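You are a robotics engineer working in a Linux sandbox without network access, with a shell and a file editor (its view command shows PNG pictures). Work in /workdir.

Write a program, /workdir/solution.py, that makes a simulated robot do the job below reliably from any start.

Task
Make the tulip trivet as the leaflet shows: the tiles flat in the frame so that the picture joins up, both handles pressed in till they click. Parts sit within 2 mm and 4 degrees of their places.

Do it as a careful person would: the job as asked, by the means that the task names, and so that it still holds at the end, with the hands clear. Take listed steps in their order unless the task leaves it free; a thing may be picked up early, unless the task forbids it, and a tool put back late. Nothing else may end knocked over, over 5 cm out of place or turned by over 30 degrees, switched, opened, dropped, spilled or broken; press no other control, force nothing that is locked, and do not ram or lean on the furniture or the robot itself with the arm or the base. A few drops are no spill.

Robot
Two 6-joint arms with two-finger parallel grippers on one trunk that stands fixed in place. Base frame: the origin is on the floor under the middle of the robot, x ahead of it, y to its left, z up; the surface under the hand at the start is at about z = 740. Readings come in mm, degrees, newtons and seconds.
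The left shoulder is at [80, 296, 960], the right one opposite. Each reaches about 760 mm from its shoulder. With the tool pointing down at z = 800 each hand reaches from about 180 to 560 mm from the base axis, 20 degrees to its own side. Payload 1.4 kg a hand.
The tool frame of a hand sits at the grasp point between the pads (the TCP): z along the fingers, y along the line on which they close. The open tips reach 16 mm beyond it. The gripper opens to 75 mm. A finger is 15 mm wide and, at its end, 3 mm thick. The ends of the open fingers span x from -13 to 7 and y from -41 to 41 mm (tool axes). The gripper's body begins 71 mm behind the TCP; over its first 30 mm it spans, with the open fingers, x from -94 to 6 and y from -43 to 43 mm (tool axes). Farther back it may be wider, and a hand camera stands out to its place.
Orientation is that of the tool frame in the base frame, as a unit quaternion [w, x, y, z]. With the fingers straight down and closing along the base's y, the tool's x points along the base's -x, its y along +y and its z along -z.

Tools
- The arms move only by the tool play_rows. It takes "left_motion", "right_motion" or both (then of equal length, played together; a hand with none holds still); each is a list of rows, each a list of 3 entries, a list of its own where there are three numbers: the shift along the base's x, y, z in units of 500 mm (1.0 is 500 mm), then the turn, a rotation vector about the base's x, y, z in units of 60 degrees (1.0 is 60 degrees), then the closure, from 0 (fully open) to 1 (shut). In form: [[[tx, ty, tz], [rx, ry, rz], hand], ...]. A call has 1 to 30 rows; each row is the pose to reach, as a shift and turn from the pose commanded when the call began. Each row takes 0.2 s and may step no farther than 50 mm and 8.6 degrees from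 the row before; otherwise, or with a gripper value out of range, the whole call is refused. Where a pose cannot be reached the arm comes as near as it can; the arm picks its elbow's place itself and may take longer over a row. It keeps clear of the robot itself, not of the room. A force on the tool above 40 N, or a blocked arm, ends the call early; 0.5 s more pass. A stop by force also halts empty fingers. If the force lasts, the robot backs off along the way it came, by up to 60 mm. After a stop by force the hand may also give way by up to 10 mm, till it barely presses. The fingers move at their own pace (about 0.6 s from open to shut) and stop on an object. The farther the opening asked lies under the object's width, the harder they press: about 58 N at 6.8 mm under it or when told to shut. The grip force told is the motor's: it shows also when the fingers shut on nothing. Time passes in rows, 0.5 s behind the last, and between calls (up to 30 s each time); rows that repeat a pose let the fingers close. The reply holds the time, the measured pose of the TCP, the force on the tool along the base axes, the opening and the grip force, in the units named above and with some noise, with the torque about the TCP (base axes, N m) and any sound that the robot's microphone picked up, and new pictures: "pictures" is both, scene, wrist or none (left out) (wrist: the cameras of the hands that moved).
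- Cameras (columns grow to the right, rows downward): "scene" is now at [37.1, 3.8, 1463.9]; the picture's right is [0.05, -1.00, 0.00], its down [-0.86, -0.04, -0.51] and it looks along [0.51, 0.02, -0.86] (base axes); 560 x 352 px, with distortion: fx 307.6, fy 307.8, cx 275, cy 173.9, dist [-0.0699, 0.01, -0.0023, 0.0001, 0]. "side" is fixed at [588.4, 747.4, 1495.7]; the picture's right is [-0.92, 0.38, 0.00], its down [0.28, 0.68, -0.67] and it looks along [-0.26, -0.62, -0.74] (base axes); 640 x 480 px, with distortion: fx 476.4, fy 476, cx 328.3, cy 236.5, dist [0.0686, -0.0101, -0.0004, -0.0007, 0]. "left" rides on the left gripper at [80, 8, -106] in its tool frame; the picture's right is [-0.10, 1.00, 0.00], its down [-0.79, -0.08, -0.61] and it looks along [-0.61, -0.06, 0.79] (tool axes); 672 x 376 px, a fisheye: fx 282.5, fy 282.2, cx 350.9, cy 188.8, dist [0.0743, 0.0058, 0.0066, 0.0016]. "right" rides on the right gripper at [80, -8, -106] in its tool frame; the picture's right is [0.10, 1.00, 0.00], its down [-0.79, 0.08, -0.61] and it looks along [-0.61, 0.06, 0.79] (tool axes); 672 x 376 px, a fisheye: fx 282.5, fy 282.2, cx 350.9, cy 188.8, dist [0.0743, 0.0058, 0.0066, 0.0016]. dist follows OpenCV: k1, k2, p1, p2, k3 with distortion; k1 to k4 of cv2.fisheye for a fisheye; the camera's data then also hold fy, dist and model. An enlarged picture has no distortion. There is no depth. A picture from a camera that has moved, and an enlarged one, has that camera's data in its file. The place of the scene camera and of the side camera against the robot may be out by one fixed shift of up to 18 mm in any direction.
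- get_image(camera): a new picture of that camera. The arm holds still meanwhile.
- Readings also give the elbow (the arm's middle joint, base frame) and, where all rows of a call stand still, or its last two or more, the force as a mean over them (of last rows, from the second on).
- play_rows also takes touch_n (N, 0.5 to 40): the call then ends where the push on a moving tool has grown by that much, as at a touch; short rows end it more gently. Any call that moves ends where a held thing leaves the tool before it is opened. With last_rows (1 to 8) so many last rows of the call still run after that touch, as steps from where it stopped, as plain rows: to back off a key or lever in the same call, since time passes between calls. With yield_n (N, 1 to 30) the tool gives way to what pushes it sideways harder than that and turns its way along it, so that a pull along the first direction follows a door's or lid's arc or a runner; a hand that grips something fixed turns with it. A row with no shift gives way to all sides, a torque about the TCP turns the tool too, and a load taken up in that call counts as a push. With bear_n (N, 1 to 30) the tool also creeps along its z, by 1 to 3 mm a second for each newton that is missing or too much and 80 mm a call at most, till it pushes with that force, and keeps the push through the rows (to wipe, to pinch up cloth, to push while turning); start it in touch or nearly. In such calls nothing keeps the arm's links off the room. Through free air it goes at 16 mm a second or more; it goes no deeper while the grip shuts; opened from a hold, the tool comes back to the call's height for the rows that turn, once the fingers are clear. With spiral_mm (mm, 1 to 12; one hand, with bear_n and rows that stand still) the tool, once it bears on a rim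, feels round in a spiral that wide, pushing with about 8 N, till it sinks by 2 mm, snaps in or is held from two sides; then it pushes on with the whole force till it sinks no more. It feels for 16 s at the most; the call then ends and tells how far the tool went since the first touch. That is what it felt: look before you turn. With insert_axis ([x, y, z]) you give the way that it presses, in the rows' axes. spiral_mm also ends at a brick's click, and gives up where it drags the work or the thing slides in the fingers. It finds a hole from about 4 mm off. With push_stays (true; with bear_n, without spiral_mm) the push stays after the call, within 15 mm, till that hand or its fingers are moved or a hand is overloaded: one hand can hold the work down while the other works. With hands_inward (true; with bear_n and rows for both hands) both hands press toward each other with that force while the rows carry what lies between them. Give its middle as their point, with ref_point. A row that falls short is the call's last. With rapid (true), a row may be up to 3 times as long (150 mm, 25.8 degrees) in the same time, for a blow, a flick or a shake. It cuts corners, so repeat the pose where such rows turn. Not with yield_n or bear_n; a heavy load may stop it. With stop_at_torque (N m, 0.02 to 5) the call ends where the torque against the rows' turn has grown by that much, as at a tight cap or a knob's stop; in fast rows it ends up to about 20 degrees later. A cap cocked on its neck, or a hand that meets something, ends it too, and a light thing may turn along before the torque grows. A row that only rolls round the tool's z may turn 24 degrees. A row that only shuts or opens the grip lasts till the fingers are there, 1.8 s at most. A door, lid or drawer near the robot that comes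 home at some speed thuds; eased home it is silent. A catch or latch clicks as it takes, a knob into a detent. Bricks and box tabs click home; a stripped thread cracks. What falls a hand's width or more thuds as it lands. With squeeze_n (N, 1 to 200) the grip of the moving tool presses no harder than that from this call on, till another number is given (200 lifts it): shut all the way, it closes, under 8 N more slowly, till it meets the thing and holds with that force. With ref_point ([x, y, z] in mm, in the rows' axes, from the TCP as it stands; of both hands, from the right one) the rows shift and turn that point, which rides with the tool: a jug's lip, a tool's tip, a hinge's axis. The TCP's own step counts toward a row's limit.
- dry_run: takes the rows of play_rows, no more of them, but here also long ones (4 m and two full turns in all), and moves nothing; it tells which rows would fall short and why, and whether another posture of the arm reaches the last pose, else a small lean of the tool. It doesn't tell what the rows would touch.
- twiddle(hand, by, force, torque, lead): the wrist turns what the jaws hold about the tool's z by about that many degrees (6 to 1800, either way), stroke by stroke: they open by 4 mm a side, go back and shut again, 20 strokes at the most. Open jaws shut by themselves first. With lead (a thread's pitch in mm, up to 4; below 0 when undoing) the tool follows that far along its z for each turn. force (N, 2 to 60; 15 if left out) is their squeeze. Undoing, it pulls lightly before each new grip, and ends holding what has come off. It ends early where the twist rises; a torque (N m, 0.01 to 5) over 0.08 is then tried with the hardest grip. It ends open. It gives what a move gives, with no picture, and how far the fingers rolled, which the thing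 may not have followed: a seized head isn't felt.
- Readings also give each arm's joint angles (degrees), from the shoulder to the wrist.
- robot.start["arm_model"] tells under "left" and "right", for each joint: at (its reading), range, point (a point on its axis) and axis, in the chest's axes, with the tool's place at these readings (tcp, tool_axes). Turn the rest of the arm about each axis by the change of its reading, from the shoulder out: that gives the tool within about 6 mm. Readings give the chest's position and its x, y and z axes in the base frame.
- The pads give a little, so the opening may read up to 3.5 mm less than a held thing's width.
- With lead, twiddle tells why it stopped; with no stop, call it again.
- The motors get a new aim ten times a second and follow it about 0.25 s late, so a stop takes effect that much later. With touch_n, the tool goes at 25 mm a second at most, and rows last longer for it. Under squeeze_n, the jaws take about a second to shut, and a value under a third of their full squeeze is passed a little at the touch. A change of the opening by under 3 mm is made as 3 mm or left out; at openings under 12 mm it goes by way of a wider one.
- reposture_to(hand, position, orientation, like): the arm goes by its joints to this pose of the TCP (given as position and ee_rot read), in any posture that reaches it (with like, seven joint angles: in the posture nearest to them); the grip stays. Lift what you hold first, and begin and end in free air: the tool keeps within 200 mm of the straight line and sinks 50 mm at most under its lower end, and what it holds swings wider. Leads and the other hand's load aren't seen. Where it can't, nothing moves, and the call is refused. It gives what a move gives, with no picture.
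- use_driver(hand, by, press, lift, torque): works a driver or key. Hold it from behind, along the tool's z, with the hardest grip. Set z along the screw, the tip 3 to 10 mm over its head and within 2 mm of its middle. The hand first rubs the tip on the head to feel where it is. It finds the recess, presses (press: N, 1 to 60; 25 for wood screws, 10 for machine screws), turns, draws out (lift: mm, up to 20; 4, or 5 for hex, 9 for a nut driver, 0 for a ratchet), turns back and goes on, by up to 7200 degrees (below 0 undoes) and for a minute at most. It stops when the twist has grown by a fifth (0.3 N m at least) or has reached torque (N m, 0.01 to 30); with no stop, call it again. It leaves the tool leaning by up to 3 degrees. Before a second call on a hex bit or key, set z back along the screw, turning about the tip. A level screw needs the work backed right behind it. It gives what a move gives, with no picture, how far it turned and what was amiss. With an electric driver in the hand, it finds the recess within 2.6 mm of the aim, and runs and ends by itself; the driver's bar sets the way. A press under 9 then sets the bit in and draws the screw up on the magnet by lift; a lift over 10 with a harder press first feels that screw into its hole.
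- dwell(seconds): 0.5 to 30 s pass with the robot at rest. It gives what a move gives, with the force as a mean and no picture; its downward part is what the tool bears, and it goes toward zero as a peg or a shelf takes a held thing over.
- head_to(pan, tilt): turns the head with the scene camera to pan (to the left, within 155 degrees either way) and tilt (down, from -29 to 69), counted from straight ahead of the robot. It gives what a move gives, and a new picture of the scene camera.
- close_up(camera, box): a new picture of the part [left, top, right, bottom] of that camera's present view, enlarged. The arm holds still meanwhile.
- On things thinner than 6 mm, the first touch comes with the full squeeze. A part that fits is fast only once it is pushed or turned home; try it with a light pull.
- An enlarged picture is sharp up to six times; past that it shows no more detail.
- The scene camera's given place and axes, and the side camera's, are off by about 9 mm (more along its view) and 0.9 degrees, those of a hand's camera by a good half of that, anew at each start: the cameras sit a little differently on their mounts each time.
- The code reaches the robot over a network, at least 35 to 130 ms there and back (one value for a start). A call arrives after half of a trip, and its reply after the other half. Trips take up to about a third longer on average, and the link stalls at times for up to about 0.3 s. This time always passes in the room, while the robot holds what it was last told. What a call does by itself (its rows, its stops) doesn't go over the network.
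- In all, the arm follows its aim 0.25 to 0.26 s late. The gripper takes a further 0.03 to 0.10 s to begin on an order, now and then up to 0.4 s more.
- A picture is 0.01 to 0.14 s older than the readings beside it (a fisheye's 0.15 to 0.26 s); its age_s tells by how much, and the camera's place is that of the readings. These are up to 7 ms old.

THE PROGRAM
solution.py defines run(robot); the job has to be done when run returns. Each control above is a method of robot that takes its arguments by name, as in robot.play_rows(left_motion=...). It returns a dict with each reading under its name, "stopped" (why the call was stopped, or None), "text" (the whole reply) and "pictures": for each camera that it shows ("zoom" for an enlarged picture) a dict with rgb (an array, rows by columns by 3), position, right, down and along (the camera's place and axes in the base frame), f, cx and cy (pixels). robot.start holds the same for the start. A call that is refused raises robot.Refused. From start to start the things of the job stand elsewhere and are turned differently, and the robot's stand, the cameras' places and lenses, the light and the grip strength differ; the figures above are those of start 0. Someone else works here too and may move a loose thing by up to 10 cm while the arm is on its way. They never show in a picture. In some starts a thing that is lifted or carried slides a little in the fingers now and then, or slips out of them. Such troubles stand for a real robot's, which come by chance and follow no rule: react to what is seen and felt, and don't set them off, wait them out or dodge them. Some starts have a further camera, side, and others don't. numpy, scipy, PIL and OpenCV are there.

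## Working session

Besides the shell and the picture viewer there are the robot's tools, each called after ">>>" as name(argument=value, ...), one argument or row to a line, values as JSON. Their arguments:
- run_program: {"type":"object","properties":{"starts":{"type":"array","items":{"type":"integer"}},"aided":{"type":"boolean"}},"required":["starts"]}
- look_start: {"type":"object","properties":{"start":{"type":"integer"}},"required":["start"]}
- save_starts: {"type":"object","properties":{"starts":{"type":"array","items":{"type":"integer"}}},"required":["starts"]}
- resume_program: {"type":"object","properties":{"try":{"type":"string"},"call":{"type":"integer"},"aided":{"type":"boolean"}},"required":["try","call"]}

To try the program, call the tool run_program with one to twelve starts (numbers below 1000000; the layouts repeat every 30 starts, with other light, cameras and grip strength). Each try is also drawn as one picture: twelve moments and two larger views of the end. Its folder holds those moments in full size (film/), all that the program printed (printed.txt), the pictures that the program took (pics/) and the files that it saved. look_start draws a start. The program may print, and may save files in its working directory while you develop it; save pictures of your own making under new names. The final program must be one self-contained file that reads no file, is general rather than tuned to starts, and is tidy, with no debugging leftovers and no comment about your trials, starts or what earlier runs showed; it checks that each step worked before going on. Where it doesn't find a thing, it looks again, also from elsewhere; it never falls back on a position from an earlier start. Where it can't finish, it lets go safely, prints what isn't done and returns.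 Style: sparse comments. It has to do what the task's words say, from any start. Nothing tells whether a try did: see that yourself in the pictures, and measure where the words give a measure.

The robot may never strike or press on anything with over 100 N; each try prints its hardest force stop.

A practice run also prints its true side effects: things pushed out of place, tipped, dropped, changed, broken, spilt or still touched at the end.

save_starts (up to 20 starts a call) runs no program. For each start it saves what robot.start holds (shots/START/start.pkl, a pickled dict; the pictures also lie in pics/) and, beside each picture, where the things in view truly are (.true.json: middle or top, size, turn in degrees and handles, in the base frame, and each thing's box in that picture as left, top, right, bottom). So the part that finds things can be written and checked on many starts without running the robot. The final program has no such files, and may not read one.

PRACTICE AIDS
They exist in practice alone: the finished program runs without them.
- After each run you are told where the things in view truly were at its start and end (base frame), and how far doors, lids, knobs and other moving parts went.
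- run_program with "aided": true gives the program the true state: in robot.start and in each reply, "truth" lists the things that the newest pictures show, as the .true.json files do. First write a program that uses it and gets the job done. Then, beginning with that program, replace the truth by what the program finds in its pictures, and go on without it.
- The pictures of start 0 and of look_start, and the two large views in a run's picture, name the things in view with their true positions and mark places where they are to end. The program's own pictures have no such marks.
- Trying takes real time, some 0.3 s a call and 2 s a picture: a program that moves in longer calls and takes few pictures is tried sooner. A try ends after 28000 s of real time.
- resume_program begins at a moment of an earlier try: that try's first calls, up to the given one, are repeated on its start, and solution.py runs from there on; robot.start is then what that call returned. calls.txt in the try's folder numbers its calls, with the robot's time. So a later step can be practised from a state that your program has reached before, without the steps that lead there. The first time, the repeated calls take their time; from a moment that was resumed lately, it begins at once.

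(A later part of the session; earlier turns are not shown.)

```bash
cd /workdir; cat src/motion.py; cat src/rig.py
```

```text
# ---------------------------------------------------------------- one arm

# Every exact move ends with this turn of the joints, about 7 mm straight down, so that friction always acts one way.
APPROACH = np.array([0.8, 0.7, 0.5, -1.2, -1.5, 0.8])
BIAS = np.array([0.0, -0.3, -0.3, 0.0, 0.0, 0.0])
# What is unknown of an arm: six joint offsets, a shift of its base, four joints' sag, and a local shift and turn.
ERROR_START = np.concatenate([np.zeros(9), [1.0, 0.4, 1.1, -0.5], np.zeros(6)])
ERROR_SIZE = np.array([1.2, 0.8, 1.0, 4.0, 2.5, 3.0, 20, 20, 15, 0.6, 0.5, 0.7, 0.6, 0.9, 0.9, 0.9, 0.3, 0.3, 0.3])
JOINT_STIFFNESS = np.array([80.0, 80.0, 80.0, 10.0, 10.0, 10.0])

# The front and top of the slab that the arms stand on, and balls (tool axes, radius) that must stay off it.
SLAB = np.array([162.0, 851.0])
HAND_BALLS = np.array([[x, side * y, z, r] for side in (1, -1)
                       for x, y, z, r in ((82, 10, -119, 30), (-77, 30, -64, 38), (-10, 28, -46, 43))])


def off_slab(T):
    d = apply(T, HAND_BALLS[:, :3])[:, ::2] - SLAB
    return (np.linalg.norm(np.maximum(d, 0), axis=1) + np.minimum(d.max(1), 0) - HAND_BALLS[:, 3]).min()


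def slack(q):
    """How far each joint's command must lead it before it moves, in degrees."""
    reach = UPPER_ARM * np.sin(np.radians(q[1])) + 300.0
    return np.array([0.42, 0.1 + 0.0029 * reach, 0.9, 0.75, 0.7, 0.65])


def eased(length):
    """Shares of a way that is so many full rows long, with a soft start and a slow end."""
    n = 2
    while True:
        k = np.arange(n)
        steps = np.minimum(np.minimum(0.35 * (k + 1), 0.08 * 2.0 ** np.minimum(k[::-1], 9)), 1.0)
        if steps.sum() >= length:
            return np.cumsum(steps) / steps.sum()
        n += 1


def rows_between(A, B):
    shift, turn = gap(A, B)
    return max(np.linalg.norm(shift) / 36, np.linalg.norm(turn) / 6.5)


def line(A, B, pace=1.0):
    return [nudged(A, s * np.concatenate(gap(A, B))) for s in eased(rows_between(A, B) / pace)]


def paced(start, poses):
    """The poses, with more put in wherever a step is too long for one row."""
    out = []
    for T in poses:
        n = int(rows_between(start, T) / 1.28) + 1
        out += [nudged(start, np.concatenate(gap(start, T)) * k / n) for k in range(1, n + 1)]
        start = T
    return out


class Arm:
    """One arm: its readings, its command, and a model of where its tool truly is."""

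    def __init__(self, hand, reply):
        self.hand, self.base = hand, pose(None, [-500, 0, -BOARD_HEIGHT])
        self.closure, self.load, self.hold = 0.0, None, None
        self.parked = self.calibrated = self.adrift = self.sees_kit = False
        self.mishaps = []
        self.bias, self.trim = BIAS, np.zeros(6)
        self.forget()
        self.note(reply)
        self.command, self.seen_at = self.read, self.q
        self.mount = inv(self.read) @ View(reply['pictures'][hand]).given

    def forget(self):
        self.errors, self.doubt = ERROR_START.copy(), np.diag(ERROR_SIZE ** 2)

    def note(self, reply):
        self.read = read_pose(reply, self.hand)
        q = arm_joints(self.hand, self.read)
        self.q = self.q if q is None else q
        self.opening = reply[self.hand + '_finger_gap']
        self.force = np.array(reply[self.hand + '_ft_force'], float)  #DBG

    @property
    def pose(self):
        return self.true_pose(self.q, self.errors)

    def likeness(self, q):
        return np.exp(-np.sum(((q - self.seen_at) / [25, 25, 25, 25, 25, 45]) ** 2))

    @staticmethod
    def bend(q, errors):
        sag = np.sin(np.radians([q[1], q[1] + q[2] - FOREARM_BEND, 180 - q[1] - q[2] - q[3], q[4]])) - [0.55, 0.9, 0.3, 0]
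        return errors[:6] + np.concatenate([[0], errors[9:13] * sag, [0]])

    def true_pose(self, q, errors):
        T = self.base @ shifted(arm_pose(self.hand, q + self.bend(q, errors)), errors[6:9])
        return nudged(T, self.likeness(q) * errors[13:])

    def rough_aim(self, T):
        q = arm_joints(self.hand, shifted(inv(self.base) @ T, -self.errors[6:9]))
        return None if q is None else q - self.bend(q - self.errors[:6], self.errors)

    def aim(self, T):
        """The joint readings at which the tool truly has this pose."""
        q = self.rough_aim(T)
        return None if q is None else self.rough_aim(nudged(T, -self.likeness(q) * self.errors[13:]))

    def allowed(self, q):
        """Joint readings kept off the stops; an arm that would be stretched too far is drawn in."""
        low, high = JOINT_LOW + np.maximum(-self.errors[:6], 0), JOINT_HIGH - np.maximum(self.errors[:6], 0)
        return np.clip(q + max(low[2] + 1 - q[2], 0) * np.array([0, -0.49, 1, -0.51, 0, 0]), low, high)

    def strain(self, T, spare=4.0):
        """Zero for an easy pose; more towards the joints' limits and the slab, or where a step went wrong; infinite beyond the limits."""
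        q = self.rough_aim(T)
        q = self.aim(T) if q is not None and JOINT_LOW[2] < q[2] < 52 else q
        if q is None:
            return np.inf
        true = q + self.errors[:6]
        room = np.minimum(np.minimum(q, true) - JOINT_LOW, JOINT_HIGH - np.maximum(q, true))
        if T[0, 3] - self.base[0, 3] < 400:
            room = np.append(room, off_slab(arm_pose(self.hand, q)) / 2.2)
        if room.min() < spare:
            return np.inf
        return 2 * np.sum(np.maximum(1 - room / 22, 0) ** 2) + 0.6 * sum(np.exp(-np.sum((q - m) ** 2) / 400) for m in self.mishaps) ** 2

    def slopes(self, errors):
        T = self.true_pose(self.q, errors)
        return np.stack([np.concatenate(gap(T, self.true_pose(self.q, errors + d))) / 0.1 for d in 0.1 * np.eye(len(errors))], 1)

    def learn(self, T, stiffness):
        """Kalman update from a sight of the tool's true pose."""
        keep = np.concatenate([np.ones(13), np.full(6, min(self.likeness(self.q), 0.9))])
        before = self.errors * keep
        sure = np.linalg.inv(self.doubt * np.outer(keep, keep) + np.diag((1 - keep ** 2) * ERROR_SIZE ** 2))
        W = np.linalg.inv(3 * np.linalg.inv(stiffness) + np.diag([0.15 ** 2] * 3 + [0.05 ** 2] * 3))
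        self.seen_at, x = self.q, before
        for _ in range(3):
            J = self.slopes(x)
            self.doubt = np.linalg.inv(sure + J.T @ W @ J)
            x = x + self.doubt @ (J.T @ W @ np.concatenate(gap(self.true_pose(self.q, x), T)) + sure @ (before - x))
        self.errors = x

    def before(self, goal):
        """Where the approach to a pose begins."""
        q = self.aim(goal)
        if q is None:
            raise Setback('a pose is out of reach')
        return self.true_pose(q - APPROACH, self.errors)

    def arc(self, A, B, tuck):
        """Poses by share of the way: round the shoulder, drawn in by tuck; by the joints where tuck is None."""
        qa, qb = self.aim(A), self.aim(B)
        if qa is None or qb is None:
            return None
        if tuck is None:
            return lambda s: pose((T := self.true_pose(qa + s * (qb - qa), self.errors))[:3, :3],
                                  [T[0, 3], T[1, 3], max(T[2, 3], A[2, 3] + s * (B[2, 3] - A[2, 3]))])
        pivot = complex(*apply(self.base, shoulder(self.hand))[:2])
        a, b = complex(*A[:2, 3]) - pivot, complex(*B[:2, 3]) - pivot
        spin = qb[0] + qb[5] - qa[0] - qa[5]
        twist = spin + wrap(yaw_of(B @ inv(A)) - spin)
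        rest = rotvec(rz(-twist) @ B[:3, :3] @ A[:3, :3].T)

        def at(s):
            r = abs(a) + s * (abs(b) - abs(a)) - tuck * np.sin(np.pi * s)
            p = pivot + r * np.exp(1j * (np.angle(a) + s * np.angle(b / a)))
            return pose(rz(s * twist) @ rot(s * rest) @ A[:3, :3], [p.real, p.imag, A[2, 3] + s * (B[2, 3] - A[2, 3])])
        return at

    def commands(self, way, goal=None):
        """Poses to command so that the joints, each led by its friction, follow a way and then approach a goal."""
        way = [self.allowed(q) for q in map(self.aim, way) if q is not None]
        held_at = arm_joints(self.hand, self.command)
        lead = np.zeros(6) if held_at is None else held_at - self.q
        mark, heading, aims = self.q, np.zeros(6), []
        for k, q in enumerate(way):
            ahead = way[min(k + 1, len(way) - 1)]
            moving = np.abs(ahead - mark) > 0.03
            heading, mark = np.where(moving, np.sign(ahead - mark), heading), np.where(moving, ahead, mark)
            want = np.where(heading != 0, heading * slack(q) + self.bias, lead)
            if k == 0:
                aims.append(self.q + lead + 0.6 * (want - lead))
            lead = want
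            aims.append(q + lead)
        if goal is not None:
            q = self.allowed(self.aim(goal))
            want = np.sign(APPROACH) * slack(q) + self.bias
            aims += [aims[-1]] + [q - APPROACH + lead + s * (want - lead) for s in (0.5, 0.9)]
            aims += [q - (1 - s) * APPROACH + want for s in (0.17, 0.34, 0.51, 0.68, 0.85, 1.0)]
        return [arm_pose(self.hand, q) for q in aims + aims[-1:]]

    def arrived(self, goal):
        """Learns from what an approach fell short by, or, after a stop, what the command must be.

        The joints' bias takes up small misses; the rest trims the command, by 10 mm at most.
        """
        if self.adrift:
            self.bias, self.trim, self.adrift = BIAS, np.zeros(6), False
            self.command = arm_pose(self.hand, self.q + np.sign(APPROACH) * slack(self.q) + BIAS)
            return
        wanted = self.bias + 0.4 * (self.allowed(self.aim(goal)) - self.q)
        bias = np.clip(wanted, BIAS - 0.9, BIAS + 0.9)
        rest = np.concatenate(gap(arm_pose(self.hand, self.q + bias), arm_pose(self.hand, self.q + wanted)))
        if np.linalg.norm((self.trim + rest)[:3]) < 10:
            self.bias, self.trim, self.command = bias, self.trim + rest, nudged(self.command, -rest)

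    def bearing(self, command, force):
        """The command, changed so that the soft joints push the load or the fingertips with this force."""
        q, point = arm_joints(self.hand, command), self.hold[:3, 3] if self.load else PAD
        levers = np.array([apply(arm_pose(self.hand, q + d), point) - apply(command, point) for d in 0.1 * np.eye(6)]) / np.radians(0.1)
        return arm_pose(self.hand, q + np.degrees(levers @ (force @ self.base[:3, :3]) / 1000 / JOINT_STIFFNESS))

    def links(self, T):
        """Points along the arm from the elbow to the gripper's body."""
        q = self.rough_aim(T)
        a, b = np.radians([q[1], q[1] + q[2] - FOREARM_BEND])
        elbow = np.array([20.0, 0, 0]) + UPPER_ARM * np.array([np.sin(a), 0, np.cos(a)])
        joints = shoulder(self.hand) + [elbow, elbow + FOREARM * np.array([np.sin(b), 0, np.cos(b)])] @ rz(-q[0])
        joints = np.concatenate([apply(self.base, joints), apply(T, [WRIST_POINT, [-44, 0, -100]])])
        return np.linspace(joints[:-1], joints[1:], 8).reshape(-1, 3)

    def rows(self, poses):
        return [[list(d / 500), list(w / 60), self.closure] for d, w in (gap(self.command, T) for T in poses)]


# ---------------------------------------------------------------- the robot: moving and looking

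def locate_kit(view, pivot, shift, turn, K=np.eye(4)):
    """Fits the kit in a hand camera's view that may be out by so many mm and degrees; (pose, share, stiffness)."""
    wide = (30, 20, 12, 8, 5, 3, 2, 1.5)

    def better(best, start, reaches):
        return max(best, fit_kit([view], start, reaches, (K, stiffness_of(shift, turn)), pivot), key=lambda fit: fit[1])

    best = better((K, -1.0, None), K, wide[5:])
    if shift < 1:
        return better(best, K, wide[4:])
    best = better(best, K, wide[3:] if shift < 8 else wide)
    for d in [np.zeros(3)] + list(ring(8) * (3 * shift if shift < 8 else 38)):
        if best[1] < 0.6:
            best = better(best, shifted(K, d), wide[1:])
    rough = best[0]
    for d in ring(6) * 3.0:
        if best[1] < 0.88:
            best = better(best, shifted(rough, d), wide[5:])
    return best


def tile_marks(view, names):
    """Where a view shows seated tiles: (their seats' middle, the shift from there), or None."""
    marks = []
    for name in names:
        T = seat_of(name)
        if np.linalg.norm(T[:3, 3] - view.T[:3, 3]) < 230 and view.sees(view.project(TILE_SKIN[::40], T)).mean() > 0.55:
            M, alike = fit_tile(view, name, T, sure=(5.0, 1.5))
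            if alike > 0.8:
                marks.append([T[:3, 3], M[:3, 3] - T[:3, 3]])
    return np.mean(marks, 0) if marks else None


def hide_part(view, name, T):
    if name in TILES:
        hide(view, apply(T, box_corners((-TILE_HALF, -TILE_HALF, -TILE_THICK), (TILE_HALF, TILE_HALF, 0))))
    elif name in HANDLES:
        for corners in [box_corners((-36, -4, -14), (36, 4, 4))] + [box_corners(c - [7, 7, 10], c + [7, 7, 16]) for c in COLLARS]:
            hide(view, apply(T, corners))


def near(A, B, across, upward):
    shift, turn = gap(A, B)
    return np.abs(shift[:2]).max() + 0.3 * abs(turn[2]) < across and abs(shift[2]) < upward


def fills(name, opening):
    """Whether fingers that are shut this far can have that part between them."""
    return 49 < opening < 54.8 if name in TILES else 2.5 < opening < 11


class Rig:
    """Both arms, the cameras, and where each part was last seen."""

    def __init__(self, robot):
        self.robot = robot
        self.arms = [Arm(hand, robot.start) for hand in HANDS]
        self.parts, self.done = {}, set()
        self.reply, self.heard = robot.start, ''

    def other(self, arm):
        return self.arms[1 - self.arms.index(arm)]

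    def play(self, ways, **options):
        """Plays {arm: commanded poses}; a stop or a lost load is a setback."""
        while any(ways.values()):
            ways = {arm: paced(arm.command, poses or [arm.command]) for arm, poses in ways.items()}
            count = max(map(len, ways.values()))
            size = -(-count // -(-count // 30))
            now = {arm: (poses + poses[-1:] * count)[:size] for arm, poses in ways.items()}
            ways = {arm: poses[size:] for arm, poses in ways.items()}
            self.reply = self.robot.play_rows(pictures='none', **{arm.hand + '_motion': arm.rows(now[arm]) for arm in now}, **options)
            self.heard += str(self.reply.get('heard', ''))
            for arm in self.arms:
                arm.note(self.reply)
                last, short = now.get(arm, [arm.command])[-1], arm.hand + ' hand out of reach' in self.reply['text']
                lost = self.reply['stopped'] or short and np.linalg.norm(gap(arm.read, last)[0]) > 25
                arm.command, arm.adrift = arm.read if lost else last, bool(arm.adrift or short or lost)
            for arm in self.arms:
                if arm.load:
                    self.parts[arm.load] = arm.pose @ arm.hold
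                    if not fills(arm.load, arm.opening):
                        name, arm.load = arm.load, None
                        raise Setback('the %s slipped out' % name)
            if self.reply['stopped']:
                raise Setback(self.reply['stopped'])

    def follow(self, arm, way, goal=None):
        arm.parked = False
        self.play({arm: arm.commands(way, goal)})
        if goal is not None:
            shift, turn = gap(goal, arm.pose)
            log('  go', arm.hand, shift, turn, arm.bias, arm.trim[:3], arm.adrift)  #DBG
            if not arm.adrift and (np.linalg.norm(shift) > 18 or np.linalg.norm(turn) > 7):
                arm.adrift = True
                raise Setback('something holds the %s hand up' % arm.hand)
            arm.arrived(goal)

    def reach(self, arm, goal, within=None, tries=1):
        """A short straight move that ends exactly; it is repeated till the hold's middle is so near, across and upward."""
        middle = arm.hold if arm.load else pose(None, PAD)
        for k in range(tries):
            self.follow(arm, line(arm.pose, arm.before(goal), 0.5), goal)
            if within is None or near(goal @ middle, arm.pose @ middle, *np.multiply(within, 1 + k / tries)):
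                break

    def glide(self, arm, goal, pace=0.4):
        self.follow(arm, line(arm.pose, goal, pace))

    def route(self, arm, end, margin=20.0):
        """A way to a pose that passes over everything, and no higher than it has to."""
        heights, = relief(self.parts, arm.load, 10)
        skin = gripper_skin(max(arm.opening, 75 * (1 - arm.closure)))
        if arm.load:
            skin = np.concatenate([skin, apply(arm.hold, skin_of(arm.load)[::7])])
        start, shares, best = arm.pose, np.linspace(0, 1, 31), (np.inf, None)
        for tuck, cost in ((0, 0), (40, 8), (80, 16), (130, 24), (None, 60)):
            at = arm.arc(start, end, tuck)
            if at is None or cost > best[0]:
                break
            lacks = [(margin - clearance(heights, T, skin), T[2, 3]) for T in map(at, shares)]
            level = max([z + lack for lack, z in lacks if lack > 0], default=TABLE)
            A, B = (shifted(T, max(level - T[2, 3], 0) * UP) for T in (start, end))
            cost += max(A[2, 3] - start[2, 3], B[2, 3] - end[2, 3])
            at = arm.arc(A, B, tuck)
            if at and cost < best[0] and (tuck is None or all(arm.strain(at(s), -1.0) < np.inf for s in shares[2:-2])):
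                best = (cost, (A, B, at))
        if best[1] is None:
            arm.mishaps += [q for q in [arm.aim(end)] * 2 if q is not None]
            raise Setback('no way leads there')
        A, B, at = best[1]
        marks = [at(s) for s in shares]
        way = [at(s) for s in eased(30 * max(map(rows_between, marks, marks[1:])))]
        return (line(start, A, 0.5) if A[2, 3] > start[2, 3] else []) + way + (line(B, end, 0.5) if B[2, 3] > end[2, 3] else [])

    def travel(self, arm, goal):
        arm.adrift |= np.linalg.norm(arm.trim[:3]) > 4
        self.follow(arm, self.route(arm, arm.before(goal)), goal)
        if np.linalg.norm(gap(goal, arm.pose)[0]) > 5:
            self.reach(arm, goal)

    def park(self, *arms):
        ways = {}
        for arm in arms:
            if not arm.parked:
                side = 1 if arm.hand == 'left' else -1
                end = arm.true_pose(arm_joints(arm.hand, pose(rz(40 * side) @ DOWN, [215, 490 * side, 1000])), arm.errors)
                ways[arm] = arm.commands(self.route(arm, end, 30.0))
        if ways:
            self.play(ways)
        for arm in arms:
            arm.parked = True

    def grip(self, arm, opening, **options):
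        arm.closure = 1 - opening / 75
        self.play({arm: [arm.command] * 2}, **options)

    def lift(self, arm, height):
        self.glide(arm, shifted(arm.pose, height * (UP if arm.load else way_out(arm.pose))))

    def hand_view(self, arm, box=None):
        if box is None:
            picture = self.robot.get_image(camera=arm.hand)['pictures'][arm.hand]
        else:
            picture = self.robot.close_up(camera=arm.hand, box=[int(v) for v in box])['pictures']['zoom']
        view = View(picture, arm.pose @ arm.mount)
        hide_own_gripper(view, arm.pose, arm.opening)
        other = self.other(arm)
        if not other.parked:
            hide_gripper(view, other.pose, other.opening)
            hide(view, apply(other.pose, box_corners((-100, -55, -230), (20, 55, -60))))
        return view

    def look(self, arm, shift=4.0, turn=2.0, view=None):
        """A picture from the hand; where it shows the kit, that corrects the arm's model."""
        view = view or self.hand_view(arm)
        bare = view.mask
        for name in self.parts:
            if name not in TILES or name not in self.done:
                hide_part(view, name, self.parts[name])
        marks = tile_marks(view, [name for name in TILES if name in self.done]) if shift < 8 else None
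        for name in self.done:
            hide_part(view, name, self.parts[name])
        if marks is None:
            K, share, stiffness = locate_kit(view, arm.pose[:3, 3], shift, turn)
        else:
            K, share, stiffness = locate_kit(view, marks[0], 0.4, turn, pose(None, marks[1]))
            lever = np.eye(6)
            lever[:3, 3:] = np.cross(np.radians(np.eye(3)), marks[0] - arm.pose[:3, 3]).T
            stiffness = lever.T @ stiffness @ lever
        log('  kit', arm.hand, share, gap(arm.pose, inv(K) @ arm.pose), np.sqrt(np.diag(np.linalg.pinv(stiffness))))  #DBG
        keep('kit', view, K=K, share=share, arm=arm, parts=self.parts)  #DBG
        arm.sees_kit = share > 0.55
        if arm.sees_kit:
            arm.learn(inv(K) @ arm.pose, stiffness)
        view.T, view.mask = arm.pose @ arm.mount, bare
        return view

    def head_views(self, pan, tilt):
        """A whole view and three enlarged ones, placed by the kit; and the robot's base in the kit's axes."""
        whole = View(self.robot.head_to(pan=pan, tilt=tilt)['pictures']['scene'])
        K = search_kit(whole)
        K, share, _ = fit_kit([whole], K, (8, 4, 2))
        if share < 0.5:
            return [], None
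        views = [whole]
        for y in (-310, 0, 310):
            uv = whole.project(box_corners((-230 if y == 0 else -190, y - 205, 0), (185, y + 205, 0)), K)
            box = np.clip([*uv.min(0), *uv.max(0)], 0, [whole.w, whole.h] * 2).astype(int)
            if min(box[2:] - box[:2]) > 40:
                views.append(View(self.robot.close_up(camera='scene', box=box.tolist())['pictures']['zoom'], whole.T))
        K, share, _ = fit_kit(views, K, (4, 2, 2))
        eye, sight = whole.T[:3, 3], K[:3, 3] - whole.T[:3, 3]
        for view in views:
            view.T = inv(K) @ view.T
        return views, inv(pose(rz(yaw_of(K)), eye + sight * (BOARD_HEIGHT - eye[2]) / sight[2]))

    def calibrate(self, arm):
        """Finds the hand camera's mount from the fingers, and the arm's errors from three sights of the kit."""
        if arm.calibrated:
            return
        self.park(self.other(arm))
        side = 1 if arm.hand == 'left' else -1
        pivot = apply(arm.base, shoulder(arm.hand))
        mounts, sights, nominal = [], 0, arm.mount
        for x, y, z, yaw, lean, opening in ((-85, 205, 115, -12, 5, 60), (-150, 60, 120, 15, 0, 36), (-70, 110, 105, -70, 18, 75),
                                            (-120, 130, 130, -35, 10, 50), (-110, 170, 120, -20, 10, 68), (-130, 90, 140, -45, 15, 42)):
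            goal = pose(rz(side * yaw) @ ry(-lean) @ DOWN, [x, side * y, z])
            for _ in range(12):
                if arm.strain(goal, 12.0) < np.inf:
                    break
                goal = shifted(goal, 12 * unit((pivot - goal[:3, 3]) * [1, 1, 0]))
            arm.closure = 1 - opening / 75
            self.travel(arm, goal)
            view = self.hand_view(arm)
            if not mounts or max(share for _, share in mounts) < 0.6:
                middle, half = view.c + np.array([0.03, 0.11]) * view.f, 0.46 * view.f
                zoom = self.hand_view(arm, np.clip([*(middle - half), *(middle + half)], 0, [view.w, view.h] * 2))
                zoom.mask = None
                mounts.append(fit_fingers([(zoom, arm.opening)], nominal))
                log('  mount', arm.hand, mounts[-1][1], gap(nominal, mounts[-1][0]))  #DBG
                keep('fingers', zoom, mount=mounts[-1][0], nominal=nominal, arm=arm)  #DBG
                if mounts[-1][1] >= max(share for _, share in mounts):
                    arm.mount, sights = mounts[-1][0], 0
                    arm.forget()
                view.T = arm.pose @ arm.mount
                hide_own_gripper(view, arm.pose, arm.opening)
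            self.look(arm, *((10.0, 4.0) if sights else (20.0, 5.0)), view)
            sights += arm.sees_kit
            if sights == 3:
                break
        log('  errors', arm.hand, arm.errors)  #DBG
        if not sights:
            raise Setback('the %s hand does not find the kit' % arm.hand)
        arm.calibrated = True
```

```bash
cd /workdir; for d in runs/029_* runs/028_*; do echo "== $d"; grep -E ' PRESS |blocked' $d/log.txt | cut -c1-170; done
```

```text
== runs/029_start33
247 134   reply play_rows stopped in row 7 (left hand): the arm was blocked; the commanded pose is now the measured one
247 134 PRESS first handle left 30 [-1.40 1.40 7.3]  [4.2 -0.57 4.5]
247 134 setback: stopped in row 7 (left hand): the arm was blocked; the commanded pose is now the measured one
272 140   reply play_rows stopped in row 7 (right hand): the arm was blocked; the commanded pose is now the measured one
272 140 PRESS first handle right 30 [-1.20 -1.00 6.2]  [-0.87 0.35 -0.08]
272 140 setback: stopped in row 7 (right hand): the arm was blocked; the commanded pose is now the measured one
300 148 PRESS first handle left 30 [3.1 -3.2 27.2] snap [-0.68 0.61 -2.15]
361 179 PRESS second handle right 30 [0.00 0.10 28.4] snap [-1.11 0.10 -4.6]
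== runs/029_start34
267 137   reply play_rows stopped in row 7 (left hand): the arm was blocked; the commanded pose is now the measured one
267 137 PRESS first handle left 34 [-1.40 0.80 6.7]  [7.8 -0.30 0.56]
267 137 setback: stopped in row 7 (left hand): the arm was blocked; the commanded pose is now the measured one
288 141 PRESS first handle left 22 [0.70 0.00 20.4] snap [0.17 -0.93 -0.06]
344 170 PRESS second handle right 22 [-2.20 -1.60 19.8] snap [1.44 -2.67 -1.24]
== runs/029_start38
237 127 PRESS first handle left 18 [-1.00 0.60 17.4] snap [0.30 -0.25 -2.38]
303 160 PRESS second handle right 26 [1.50 0.70 24.6] snap [2.30 0.33 -2.70]
== runs/029_start40
229 129 PRESS first handle left 22 [2.90 -1.60 20.6] snap [-4.9 -0.01 1.48]
292 162   reply play_rows heard: snap stopped in row 8 (right hand): the arm was blocked; the commanded pose is now the measured one
292 162 PRESS second handle right 26 [-0.20 0.10 5.1] snap [2.27 -0.52 -0.60]
292 162 setback: stopped in row 8 (right hand): the arm was blocked; the commanded pose is now the measured one
== runs/029_start42
229 129 PRESS first handle right 18 [-1.00 -0.20 17.0] snap [-0.10 0.15 -0.43]
291 160 PRESS second handle left 26 [-0.30 -0.70 24.7] snap [0.89 -0.46 -1.81]
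== runs/029_start43
288 149 PRESS first handle right 22 [1.00 1.40 20.6] snap [0.64 -0.07 -1.61]
368 186 PRESS second handle left 22 [2.30 -0.80 20.4] snap [0.41 0.10 -1.09]
== runs/029_start44
221 127 PRESS first handle left 26 [-1.10 1.60 24.4] snap [-0.62 -0.15 -0.56]
283 158 PRESS second handle right 18 [-1.40 0.10 16.4] snap [-0.37 -2.39 -5.1]
== runs/029_start45
244 137 PRESS first handle left 26 [0.50 -1.40 24.3] snap [1.31 -0.75 -3.9]
306 166 PRESS second handle right 30 [2.80 1.60 27.7] snap [0.86 0.14 -1.68]
== runs/029_start46
231 131 PRESS first handle right 22 [-3.4 -1.90 21.7] snap [-1.58 -0.80 -3.8]
298 164   reply play_rows stopped in row 7 (left hand): the arm was blocked; the commanded pose is now the measured one
298 164 PRESS second handle left 34 [-0.50 0.50 8.0]  [2.18 -2.94 -0.15]
298 164 setback: stopped in row 7 (left hand): the arm was blocked; the commanded pose is now the measured one
328 172   reply play_rows heard: snap stopped in row 6 (left hand): the arm was blocked; the commanded pose is now the measured one
328 172 PRESS second handle left 34 [-0.90 0.30 7.2] snap [0.41 -0.70 -0.93]
328 172 setback: stopped in row 6 (left hand): the arm was blocked; the commanded pose is now the measured one
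== runs/029_start47
216 121 PRESS first handle left 18 [-1.60 0.80 16.6] snap [-6.5 -0.62 -1.70]
271 150 PRESS second handle right 14 [2.70 1.90 12.1] snap [0.32 -1.28 -4.1]
== runs/029_start48
352 169 PRESS first handle left 18 [0.30 0.10 16.7] snap [0.46 -0.35 -3.9]
410 198 PRESS second handle right 30 [1.30 0.30 26.5] snap [1.14 -2.08 -3.2]
== runs/029_start49
242 129 PRESS first handle right 26 [-0.40 0.90 25.6] snap [1.20 -0.17 -2.77]
332 176 PRESS second handle left 22 [-7.0 1.70 21.2]  [10.1 3.5 -6.4]
355 184 PRESS second handle left 30 [1.40 -0.80 27.9] snap [-1.15 0.53 -2.24]
== runs/028_start30
229 121 PRESS first handle left 26 [3.3 -1.80 24.9] snap [1.10 4.1 -2.82]
296 154 PRESS second handle left 26 [2.80 -5.1 24.8] snap [-0.32 -0.10 0.51]
== runs/028_start31
261 136 PRESS first handle right 22 [0.60 0.00 20.1] snap [-0.59 0.19 -3.6]
334 175 PRESS second handle left 22 [-0.30 -1.20 20.8] snap [0.23 -1.09 -4.4]
== runs/028_start32
214 119 PRESS first handle left 26 [0.40 -0.70 24.4] snap [0.68 0.11 -0.97]
270 148 PRESS second handle right 18 [-3.7 -1.40 16.8] snap [-1.84 -0.32 1.02]
== runs/028_start34
368 170 PRESS first handle left 22 [-0.70 0.50 20.6] snap [0.09 -0.15 -2.12]
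428 201 PRESS second handle right 26 [-1.70 -0.40 24.9] snap [1.25 -3.2 -4.1]
== runs/028_start35
240 133 PRESS first handle left 22 [0.60 -0.40 20.3] snap [1.49 -1.19 -4.2]
297 162 PRESS second handle right 18 [2.50 0.50 17.3] snap [-7.2 -0.06 -1.16]
== runs/028_start36
232 119 PRESS first handle right 26 [-1.10 -0.90 23.6] snap [-1.70 -0.24 -2.27]
293 150 PRESS second handle left 18 [2.30 -2.40 17.6] snap [0.27 -0.14 -0.10]
== runs/028_start37
231 127 PRESS first handle right 30 [1.00 0.50 28.1] snap [1.33 0.16 -1.41]
375 202 PRESS second handle left 26 [-1.90 0.00 24.0] snap [0.60 -0.93 0.14]
== runs/028_start38
220 115   reply play_rows stopped in row 7 (left hand): the arm was blocked; the commanded pose is now the measured one
220 115 PRESS first handle left 34 [0.30 -0.10 6.6]  [-16.0 -1.34 -3.6]
220 115 setback: stopped in row 7 (left hand): the arm was blocked; the commanded pose is now the measured one
243 121 PRESS first handle left 18 [1.00 -0.10 15.1] snap [-0.54 -0.51 -1.28]
301 150 PRESS second handle right 26 [0.80 0.60 24.9] snap [0.39 -2.05 -4.4]
== runs/028_start39
221 119 PRESS first handle right 22 [0.90 0.40 21.4] snap [1.93 -0.14 -2.30]
277 148 PRESS second handle left 14 [0.90 -1.60 12.7] snap [-0.91 -0.73 -1.55]
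== runs/028_start41
275 144 PRESS first handle left 18 [1.40 -1.00 17.3] snap [-0.23 -1.63 -3.9]
336 175 PRESS second handle right 26 [1.30 0.30 24.7] snap [-0.49 -2.04 -4.8]
```

```bash
cd /workdir; ls runs/029_start33 | head; sed -n 240,250p runs/029_start33/calls.txt | cut -c1-900; cat src/dbg.py; cat src/e13.py
```

```text
calls.txt
film
film.png
kept.pkl
log.txt
pics
printed.txt
solution.py
state247.pkl
state272.pkl
240 582.0 s get_image
241 582.3 s close_up
242 582.4 s close_up
243 585.2 s play_rows
244 587.5 s play_rows
245 589.6 s play_rows
246 591.9 s play_rows
247 594.3 s play_rows
248 596.3 s play_rows
249 598.7 s play_rows
250 599.7 s play_rows


import pickle, time as _time, traceback
_LOG, _KEPT, _T0 = open('log.txt', 'w'), [], _time.time()
def _fmt(x):
    if isinstance(x, (tuple, list)): return ' '.join(map(_fmt, x))
    if isinstance(x, np.ndarray): return '[' + ' '.join('%.1f' % v if abs(v) >= 3 else '%.2f' % v for v in x.ravel()) + ']'
    if isinstance(x, (float, np.floating)): return '%.2f' % x
    return str(x)
def log(*a):
    t = _fmt(a); _LOG.write('%3d %3d %s\n' % (_CALLS[0], len(_KEPT), t)); _LOG.flush()
    if t[:1].isupper() and not t.startswith(('Offset','PRESS')): print(t)
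def keep(tag, view, arm=None, **k):
    if not hasattr(view, 'png'): view.png = cv2.imencode('.png', view.rgb.astype(np.uint8))[1]
    _KEPT.append(dict(tag=tag, png=view.png, f=view.f, c=view.c, dist=view.dist, fisheye=view.fisheye, cam=view.T.copy(), mask=None if view.mask is None else np.packbits(view.mask),
        arm=arm and dict(hand=arm.hand, q=arm.q, pose=arm.pose, mount=arm.mount, opening=arm.opening, load=arm.load, base=arm.base, errors=arm.errors), **{n: dict(v) if isinstance(v, dict) else v for n, v in k.items()}))
def dump(job): pickle.dump(dict(arms=[vars(a) for a in job.arms], parts=job.parts, done=job.done), open('state%d.pkl' % _CALLS[0], 'wb'))
_CALLS = [0]
class _Spy:
    def __init__(s, r): s._r = r
    def __getattr__(s, n):
        f = getattr(s._r, n)
        if n in ('start', 'Refused'): return f
        def g(**k):
            _CALLS[0] += 1; r = f(**k)
            if r.get('stopped') or r.get('heard') or 'short' in r.get('text', ''): log('  reply', n, [l[:200] for l in r['text'].split('\n') if not l.startswith(('left_', 'right_', 'chest', 'head ', 'truth', 'clock', 'left joints', 'right joints', 'stops so'))])
            if r.get('stopped') or 'thud' in str(r.get('heard')): print(' ', _CALLS[0], str(r.get('stopped'))[:90], r.get('heard'))
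            return r
        return g
_run = run
def run(robot):
    try: _run(_Spy(robot))
    except Exception: log('Crash', traceback.format_exc()[-700:])
    finally:
        log('End: calls', _CALLS[0], 'real', round(_time.time() - _T0), 'cpu', round(_time.process_time())); pickle.dump(_KEPT, open('kept.pkl', 'wb'))

_place, _DR = Job.place, {}
def _pl(self, name):
    if name in TILES and near(seat_of(name), self.parts[name], 20, 15) and _DR.get(name, 0) < 1:
        _DR[name] = 1
        return self.make_room(name)
    if name in ORDER[:2] and name + 'x' not in _DR:
        _DR[name + 'x'] = 1
        way = plan_drag(name, self.parts, self.arms)
        if way is not None: self.drag(name, way)
    return _place(self, name)
Job.place = _pl
```

```bash
cd /workdir; for s in 33 34 40 46 45 48 49; do echo "== $s"; grep -E '  press | PRESS |inserted' runs/029_start$s/log.txt | cut -c1-150; done
```

```text
== 33
242 134   inserted [-0.30 -0.29 1.32] [0.43 -0.29 -0.18]
243 134   press 14 [-2.05 0.33 -1.15] [0.56 0.29 -0.27] [1.00 -0.90 13.9] 
244 134   press 18 [-2.77 1.26 -2.45] [0.70 0.40 -0.35] [0.40 -0.90 17.7] 
245 134   press 22 [-5.5 2.14 -5.3] [0.94 0.86 -0.42] [1.40 -0.90 21.8] 
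246 134   press 26 [-6.4 2.90 -7.7] [1.19 1.11 -0.47] [0.90 -0.90 24.2] 
247 134 PRESS first handle left 30 [-1.40 1.40 7.3]  [4.2 -0.57 4.5]
268 140   press 14 [-0.86 -1.45 -4.8] [-1.15 0.69 -0.28] [-1.10 -1.80 12.3] 
269 140   press 18 [-1.40 -1.29 -6.5] [-1.29 0.94 -0.18] [-1.10 -0.30 16.5] 
270 140   press 22 [-3.0 -1.54 -8.7] [-1.41 1.28 -0.09] [-0.70 -0.80 21.6] 
271 140   press 26 [-4.4 -1.45 -10.9] [-1.76 1.74 -0.02] [0.10 1.80 25.8] 
272 140 PRESS first handle right 30 [-1.20 -1.00 6.2]  [-0.87 0.35 -0.08]
296 148   press 14 [-0.61 0.40 -3.5] [0.43 0.20 0.56] [-0.80 0.00 12.7] 
297 148   press 18 [-1.44 0.88 -4.6] [0.33 0.31 0.42] [1.70 -1.90 16.1] 
298 148   press 22 [-3.8 2.24 -7.1] [0.57 0.67 0.34] [1.00 -2.00 20.8] 
299 148   press 26 [-4.4 2.37 -8.1] [0.68 0.78 0.36] [0.20 -0.30 24.4] 
300 148   press 30 [-6.3 2.71 -14.3] [0.83 1.11 0.15] [3.1 -3.2 27.2] snap
300 148 PRESS first handle left 30 [3.1 -3.2 27.2] snap [-0.68 0.61 -2.15]
356 179   inserted [0.02 -0.16 1.22] [-0.22 -0.20 -0.47]
357 179   press 14 [0.00 -0.73 -0.34] [-0.21 -0.09 -0.58] [2.80 0.80 13.7] 
358 179   press 18 [-0.20 -1.33 -1.38] [-0.32 0.03 -0.57] [3.5 0.10 17.1] 
359 179   press 22 [-0.52 -1.81 -2.87] [-0.32 0.03 -0.57] [-1.80 0.10 20.5] 
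360 179   press 26 [-2.03 -1.76 -4.4] [-0.43 0.37 -0.56] [2.70 0.60 24.3] 
361 179   press 30 [-2.33 -2.18 -6.7] [-0.54 0.49 -0.55] [0.00 0.10 28.4] snap
361 179 PRESS second handle right 30 [0.00 0.10 28.4] snap [-1.11 0.10 -4.6]
== 34
261 137   inserted [-0.05 0.22 1.03] [-0.28 0.11 0.26]
262 137   press 14 [-2.44 0.24 -0.97] [-0.11 0.57 0.06] [-0.40 0.60 13.9] 
263 137   press 18 [-3.5 0.55 -2.19] [-0.11 0.71 0.06] [-1.30 1.30 16.8] 
264 137   press 22 [-5.9 1.91 -4.7] [0.14 1.18 -0.01] [-0.40 -0.40 21.4] 
265 137   press 26 [-7.5 2.97 -9.2] [0.38 1.66 -0.07] [1.40 -2.20 24.4] 
266 137   press 30 [-8.3 3.5 -10.5] [0.63 1.88 -0.13] [2.10 -0.90 28.4] 
267 137 PRESS first handle left 34 [-1.40 0.80 6.7]  [7.8 -0.30 0.56]
286 141   press 14 [0.99 0.25 -3.3] [1.09 0.34 0.59] [-1.20 1.30 13.1] 
287 141   press 18 [-0.06 0.69 -4.1] [1.20 0.59 0.60] [-2.10 1.30 16.7] 
288 141   press 22 [-1.90 1.36 -6.8] [1.44 0.82 0.52] [0.70 0.00 20.4] snap
288 141 PRESS first handle left 22 [0.70 0.00 20.4] snap [0.17 -0.93 -0.06]
341 170   inserted [0.08 2.70 1.76] [-5.5 -0.31 0.96]
342 170   press 14 [-0.23 2.27 0.65] [-5.6 -0.20 0.84] [0.00 0.60 12.8] 
343 170   press 18 [-0.54 2.05 0.05] [-5.7 -0.09 0.83] [1.00 0.10 16.5] 
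344 170   press 22 [-1.13 2.42 -1.55] [-5.8 -0.10 0.93] [-2.20 -1.60 19.8] snap
344 170 PRESS second handle right 22 [-2.20 -1.60 19.8] snap [1.44 -2.67 -1.24]
== 40
226 129   inserted [-0.44 0.08 1.18] [0.16 0.14 0.36]
227 129   press 14 [-1.34 -0.23 -1.30] [0.06 0.14 0.24] [3.8 -0.80 13.8] 
228 129   press 18 [-2.69 -0.36 -2.70] [0.18 0.38 0.25] [-1.60 0.90 16.8] 
229 129   press 22 [-4.2 0.13 -6.1] [0.17 0.71 0.25] [2.90 -1.60 20.6] snap
229 129 PRESS first handle left 22 [2.90 -1.60 20.6] snap [-4.9 -0.01 1.48]
288 162   inserted [0.05 0.27 1.32] [-0.98 0.28 -0.15]
289 162   press 14 [-2.16 -0.71 -0.92] [-1.20 0.86 -0.19] [-0.70 -1.10 11.9] 
290 162   press 18 [-2.80 -0.72 -2.12] [-1.23 1.11 -0.07] [0.70 0.50 17.2] 
291 162   press 22 [-5.2 -1.90 -5.1] [-1.47 1.44 -0.01] [0.70 0.20 20.0] 
292 162 PRESS second handle right 26 [-0.20 0.10 5.1] snap [2.27 -0.52 -0.60]
== 46
228 131   inserted [-0.16 0.96 1.58] [-1.78 -0.31 0.87]
229 131   press 14 [-0.67 0.65 1.03] [-1.89 -0.20 0.85] [0.50 -0.60 13.5] 
230 131   press 18 [-0.77 0.75 0.62] [-2.02 -0.20 0.95] [-0.10 -0.70 15.4] 
231 131   press 22 [-0.77 0.02 -0.88] [-2.13 -0.20 0.93] [-3.4 -1.90 21.7] snap
231 131 PRESS first handle right 22 [-3.4 -1.90 21.7] snap [-1.58 -0.80 -3.8]
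292 164   inserted [-0.40 -2.72 1.71] [4.0 -0.65 -1.43]
293 164   press 14 [-1.33 -2.59 -0.04] [4.1 -0.43 -1.54] [1.10 -0.70 12.2] 
294 164   press 18 [-2.47 -2.55 -1.20] [4.3 -0.19 -1.65] [-0.40 -0.10 16.2] 
295 164   press 22 [-3.9 -2.32 -2.72] [4.4 0.26 -1.65] [-1.70 0.00 20.9] 
296 164   press 26 [-6.2 -1.66 -5.3] [4.6 0.83 -1.76] [-1.60 0.00 24.1] 
297 164   press 30 [-8.1 -1.20 -9.9] [4.8 1.40 -1.75] [1.60 -0.40 28.7] 
298 164 PRESS second handle left 34 [-0.50 0.50 8.0]  [2.18 -2.94 -0.15]
323 172   press 14 [0.70 -0.28 -7.0] [1.20 -2.17 0.88] [-0.50 0.50 12.6] 
324 172   press 18 [-0.66 -0.46 -8.2] [1.22 -1.81 0.77] [1.00 -1.70 17.3] 
325 172   press 22 [-1.57 -0.88 -9.5] [1.12 -1.70 0.65] [-1.80 0.80 21.2] 
326 172   press 26 [-4.1 -0.20 -12.0] [1.37 -1.13 0.57] [-0.20 1.70 25.5] 
327 172   press 30 [-5.9 0.54 -17.2] [1.62 -0.55 0.50] [2.50 -2.10 27.5] 
328 172 PRESS second handle left 34 [-0.90 0.30 7.2] snap [0.41 -0.70 -0.93]
== 45
240 137   inserted [-0.76 -0.48 1.46] [-0.67 -0.61 -1.43]
241 137   press 14 [-1.05 -0.93 0.05] [-0.44 -0.60 -1.55] [1.30 -0.20 13.9] 
242 137   press 18 [-1.25 -1.03 -0.34] [-0.44 -0.60 -1.67] [1.70 -0.70 18.4] 
243 137   press 22 [-1.16 -0.86 -1.14] [-0.56 -0.49 -1.55] [1.30 -0.80 20.8] 
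244 137   press 26 [-1.55 -0.96 -3.1] [-0.56 -0.49 -1.55] [0.50 -1.40 24.3] snap
244 137 PRESS first handle left 26 [0.50 -1.40 24.3] snap [1.31 -0.75 -3.9]
301 166   inserted [-0.17 -0.21 1.19] [0.15 -0.06 -0.60]
302 166   press 14 [-0.58 -0.92 -0.31] [0.04 0.05 -0.62] [2.90 1.50 14.5] 
303 166   press 18 [-0.77 -1.19 -1.11] [0.15 0.05 -0.60] [-0.40 0.20 17.6] 
304 166   press 22 [-1.26 -1.51 -1.81] [0.04 0.05 -0.62] [-0.80 -0.70 20.9] 
305 166   press 26 [-2.79 -2.81 -4.0] [-0.08 0.38 -0.63] [1.90 0.20 24.2] 
306 166   press 30 [-4.0 -3.6 -8.3] [-0.42 0.73 -0.68] [2.80 1.60 27.7] snap
306 166 PRESS second handle right 30 [2.80 1.60 27.7] snap [0.86 0.14 -1.68]
== 48
350 169   inserted [-0.33 -0.74 1.38] [0.59 0.15 -1.05]
351 169   press 14 [-1.35 -1.11 -0.14] [0.70 0.37 -1.04] [1.00 -0.40 12.5] 
352 169   press 18 [-1.95 -0.90 -1.72] [0.70 0.36 -1.04] [0.30 0.10 16.7] snap
352 169 PRESS first handle left 18 [0.30 0.10 16.7] snap [0.46 -0.35 -3.9]
405 198   inserted [0.12 2.47 1.64] [-5.6 0.27 -0.39]
406 198   press 14 [-0.89 3.3 0.16] [-5.8 0.37 -0.28] [3.4 1.30 12.4] 
407 198   press 18 [-1.90 2.92 -0.82] [-5.8 0.37 -0.17] [-1.10 0.50 16.5] 
408 198   press 22 [-3.1 2.19 -2.29] [-5.9 0.59 -0.17] [1.00 0.30 20.6] 
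409 198   press 26 [-5.0 1.56 -3.7] [-6.0 0.82 -0.18] [2.10 0.70 24.6] 
410 198   press 30 [-6.1 1.11 -7.5] [-6.3 1.04 -0.19] [1.30 0.30 26.5] snap
410 198 PRESS second handle right 30 [1.30 0.30 26.5] snap [1.14 -2.08 -3.2]
== 49
238 129   inserted [-0.18 0.04 1.40] [0.18 -0.26 0.96]
239 129   press 14 [-0.87 0.43 -0.48] [0.18 -0.15 0.96] [3.1 1.60 15.2] 
240 129   press 18 [-1.99 0.52 -1.54] [0.16 0.08 1.07] [0.90 0.50 18.1] 
241 129   press 22 [-4.6 -0.34 -3.8] [-0.07 0.54 1.03] [2.10 1.70 21.6] 
242 129   press 26 [-5.5 -0.24 -6.0] [-0.08 0.76 1.14] [-0.40 0.90 25.6] snap
242 129 PRESS first handle right 26 [-0.40 0.90 25.6] snap [1.20 -0.17 -2.77]
312 164   inserted [-0.00 -3.9 6.9] [8.1 0.56 0.03]
329 176   inserted [0.13 -3.5 2.05] [7.2 1.00 0.22]
330 176   press 14 [-0.37 -3.5 0.74] [7.4 0.87 0.11] [2.70 -0.40 14.2] 
331 176   press 18 [-0.49 -3.8 -0.15] [7.4 0.98 -0.01] [0.10 -0.90 17.7] 
332 176   press 22 [-0.50 -3.4 -0.85] [7.4 0.98 -0.01] [-7.0 1.70 21.2] 
332 176 PRESS second handle left 22 [-7.0 1.70 21.2]  [10.1 3.5 -6.4]
351 184   press 14 [-0.90 0.45 -1.82] [-0.24 0.33 -0.94] [-0.60 -0.30 13.4] 
352 184   press 18 [-1.39 0.87 -2.81] [-0.11 0.33 -1.03] [1.50 -0.40 18.5] 
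353 184   press 22 [-3.6 1.41 -4.3] [0.01 0.68 -1.02] [-0.50 -0.10 21.8] 
354 184   press 26 [-5.5 1.95 -6.3] [0.25 1.13 -1.10] [0.50 -0.40 26.0] 
355 184   press 30 [-7.4 1.97 -11.1] [0.39 1.59 -1.20] [1.40 -0.80 27.9] snap
355 184 PRESS second handle left 30 [1.40 -0.80 27.9] snap [-1.15 0.53 -2.24]
```

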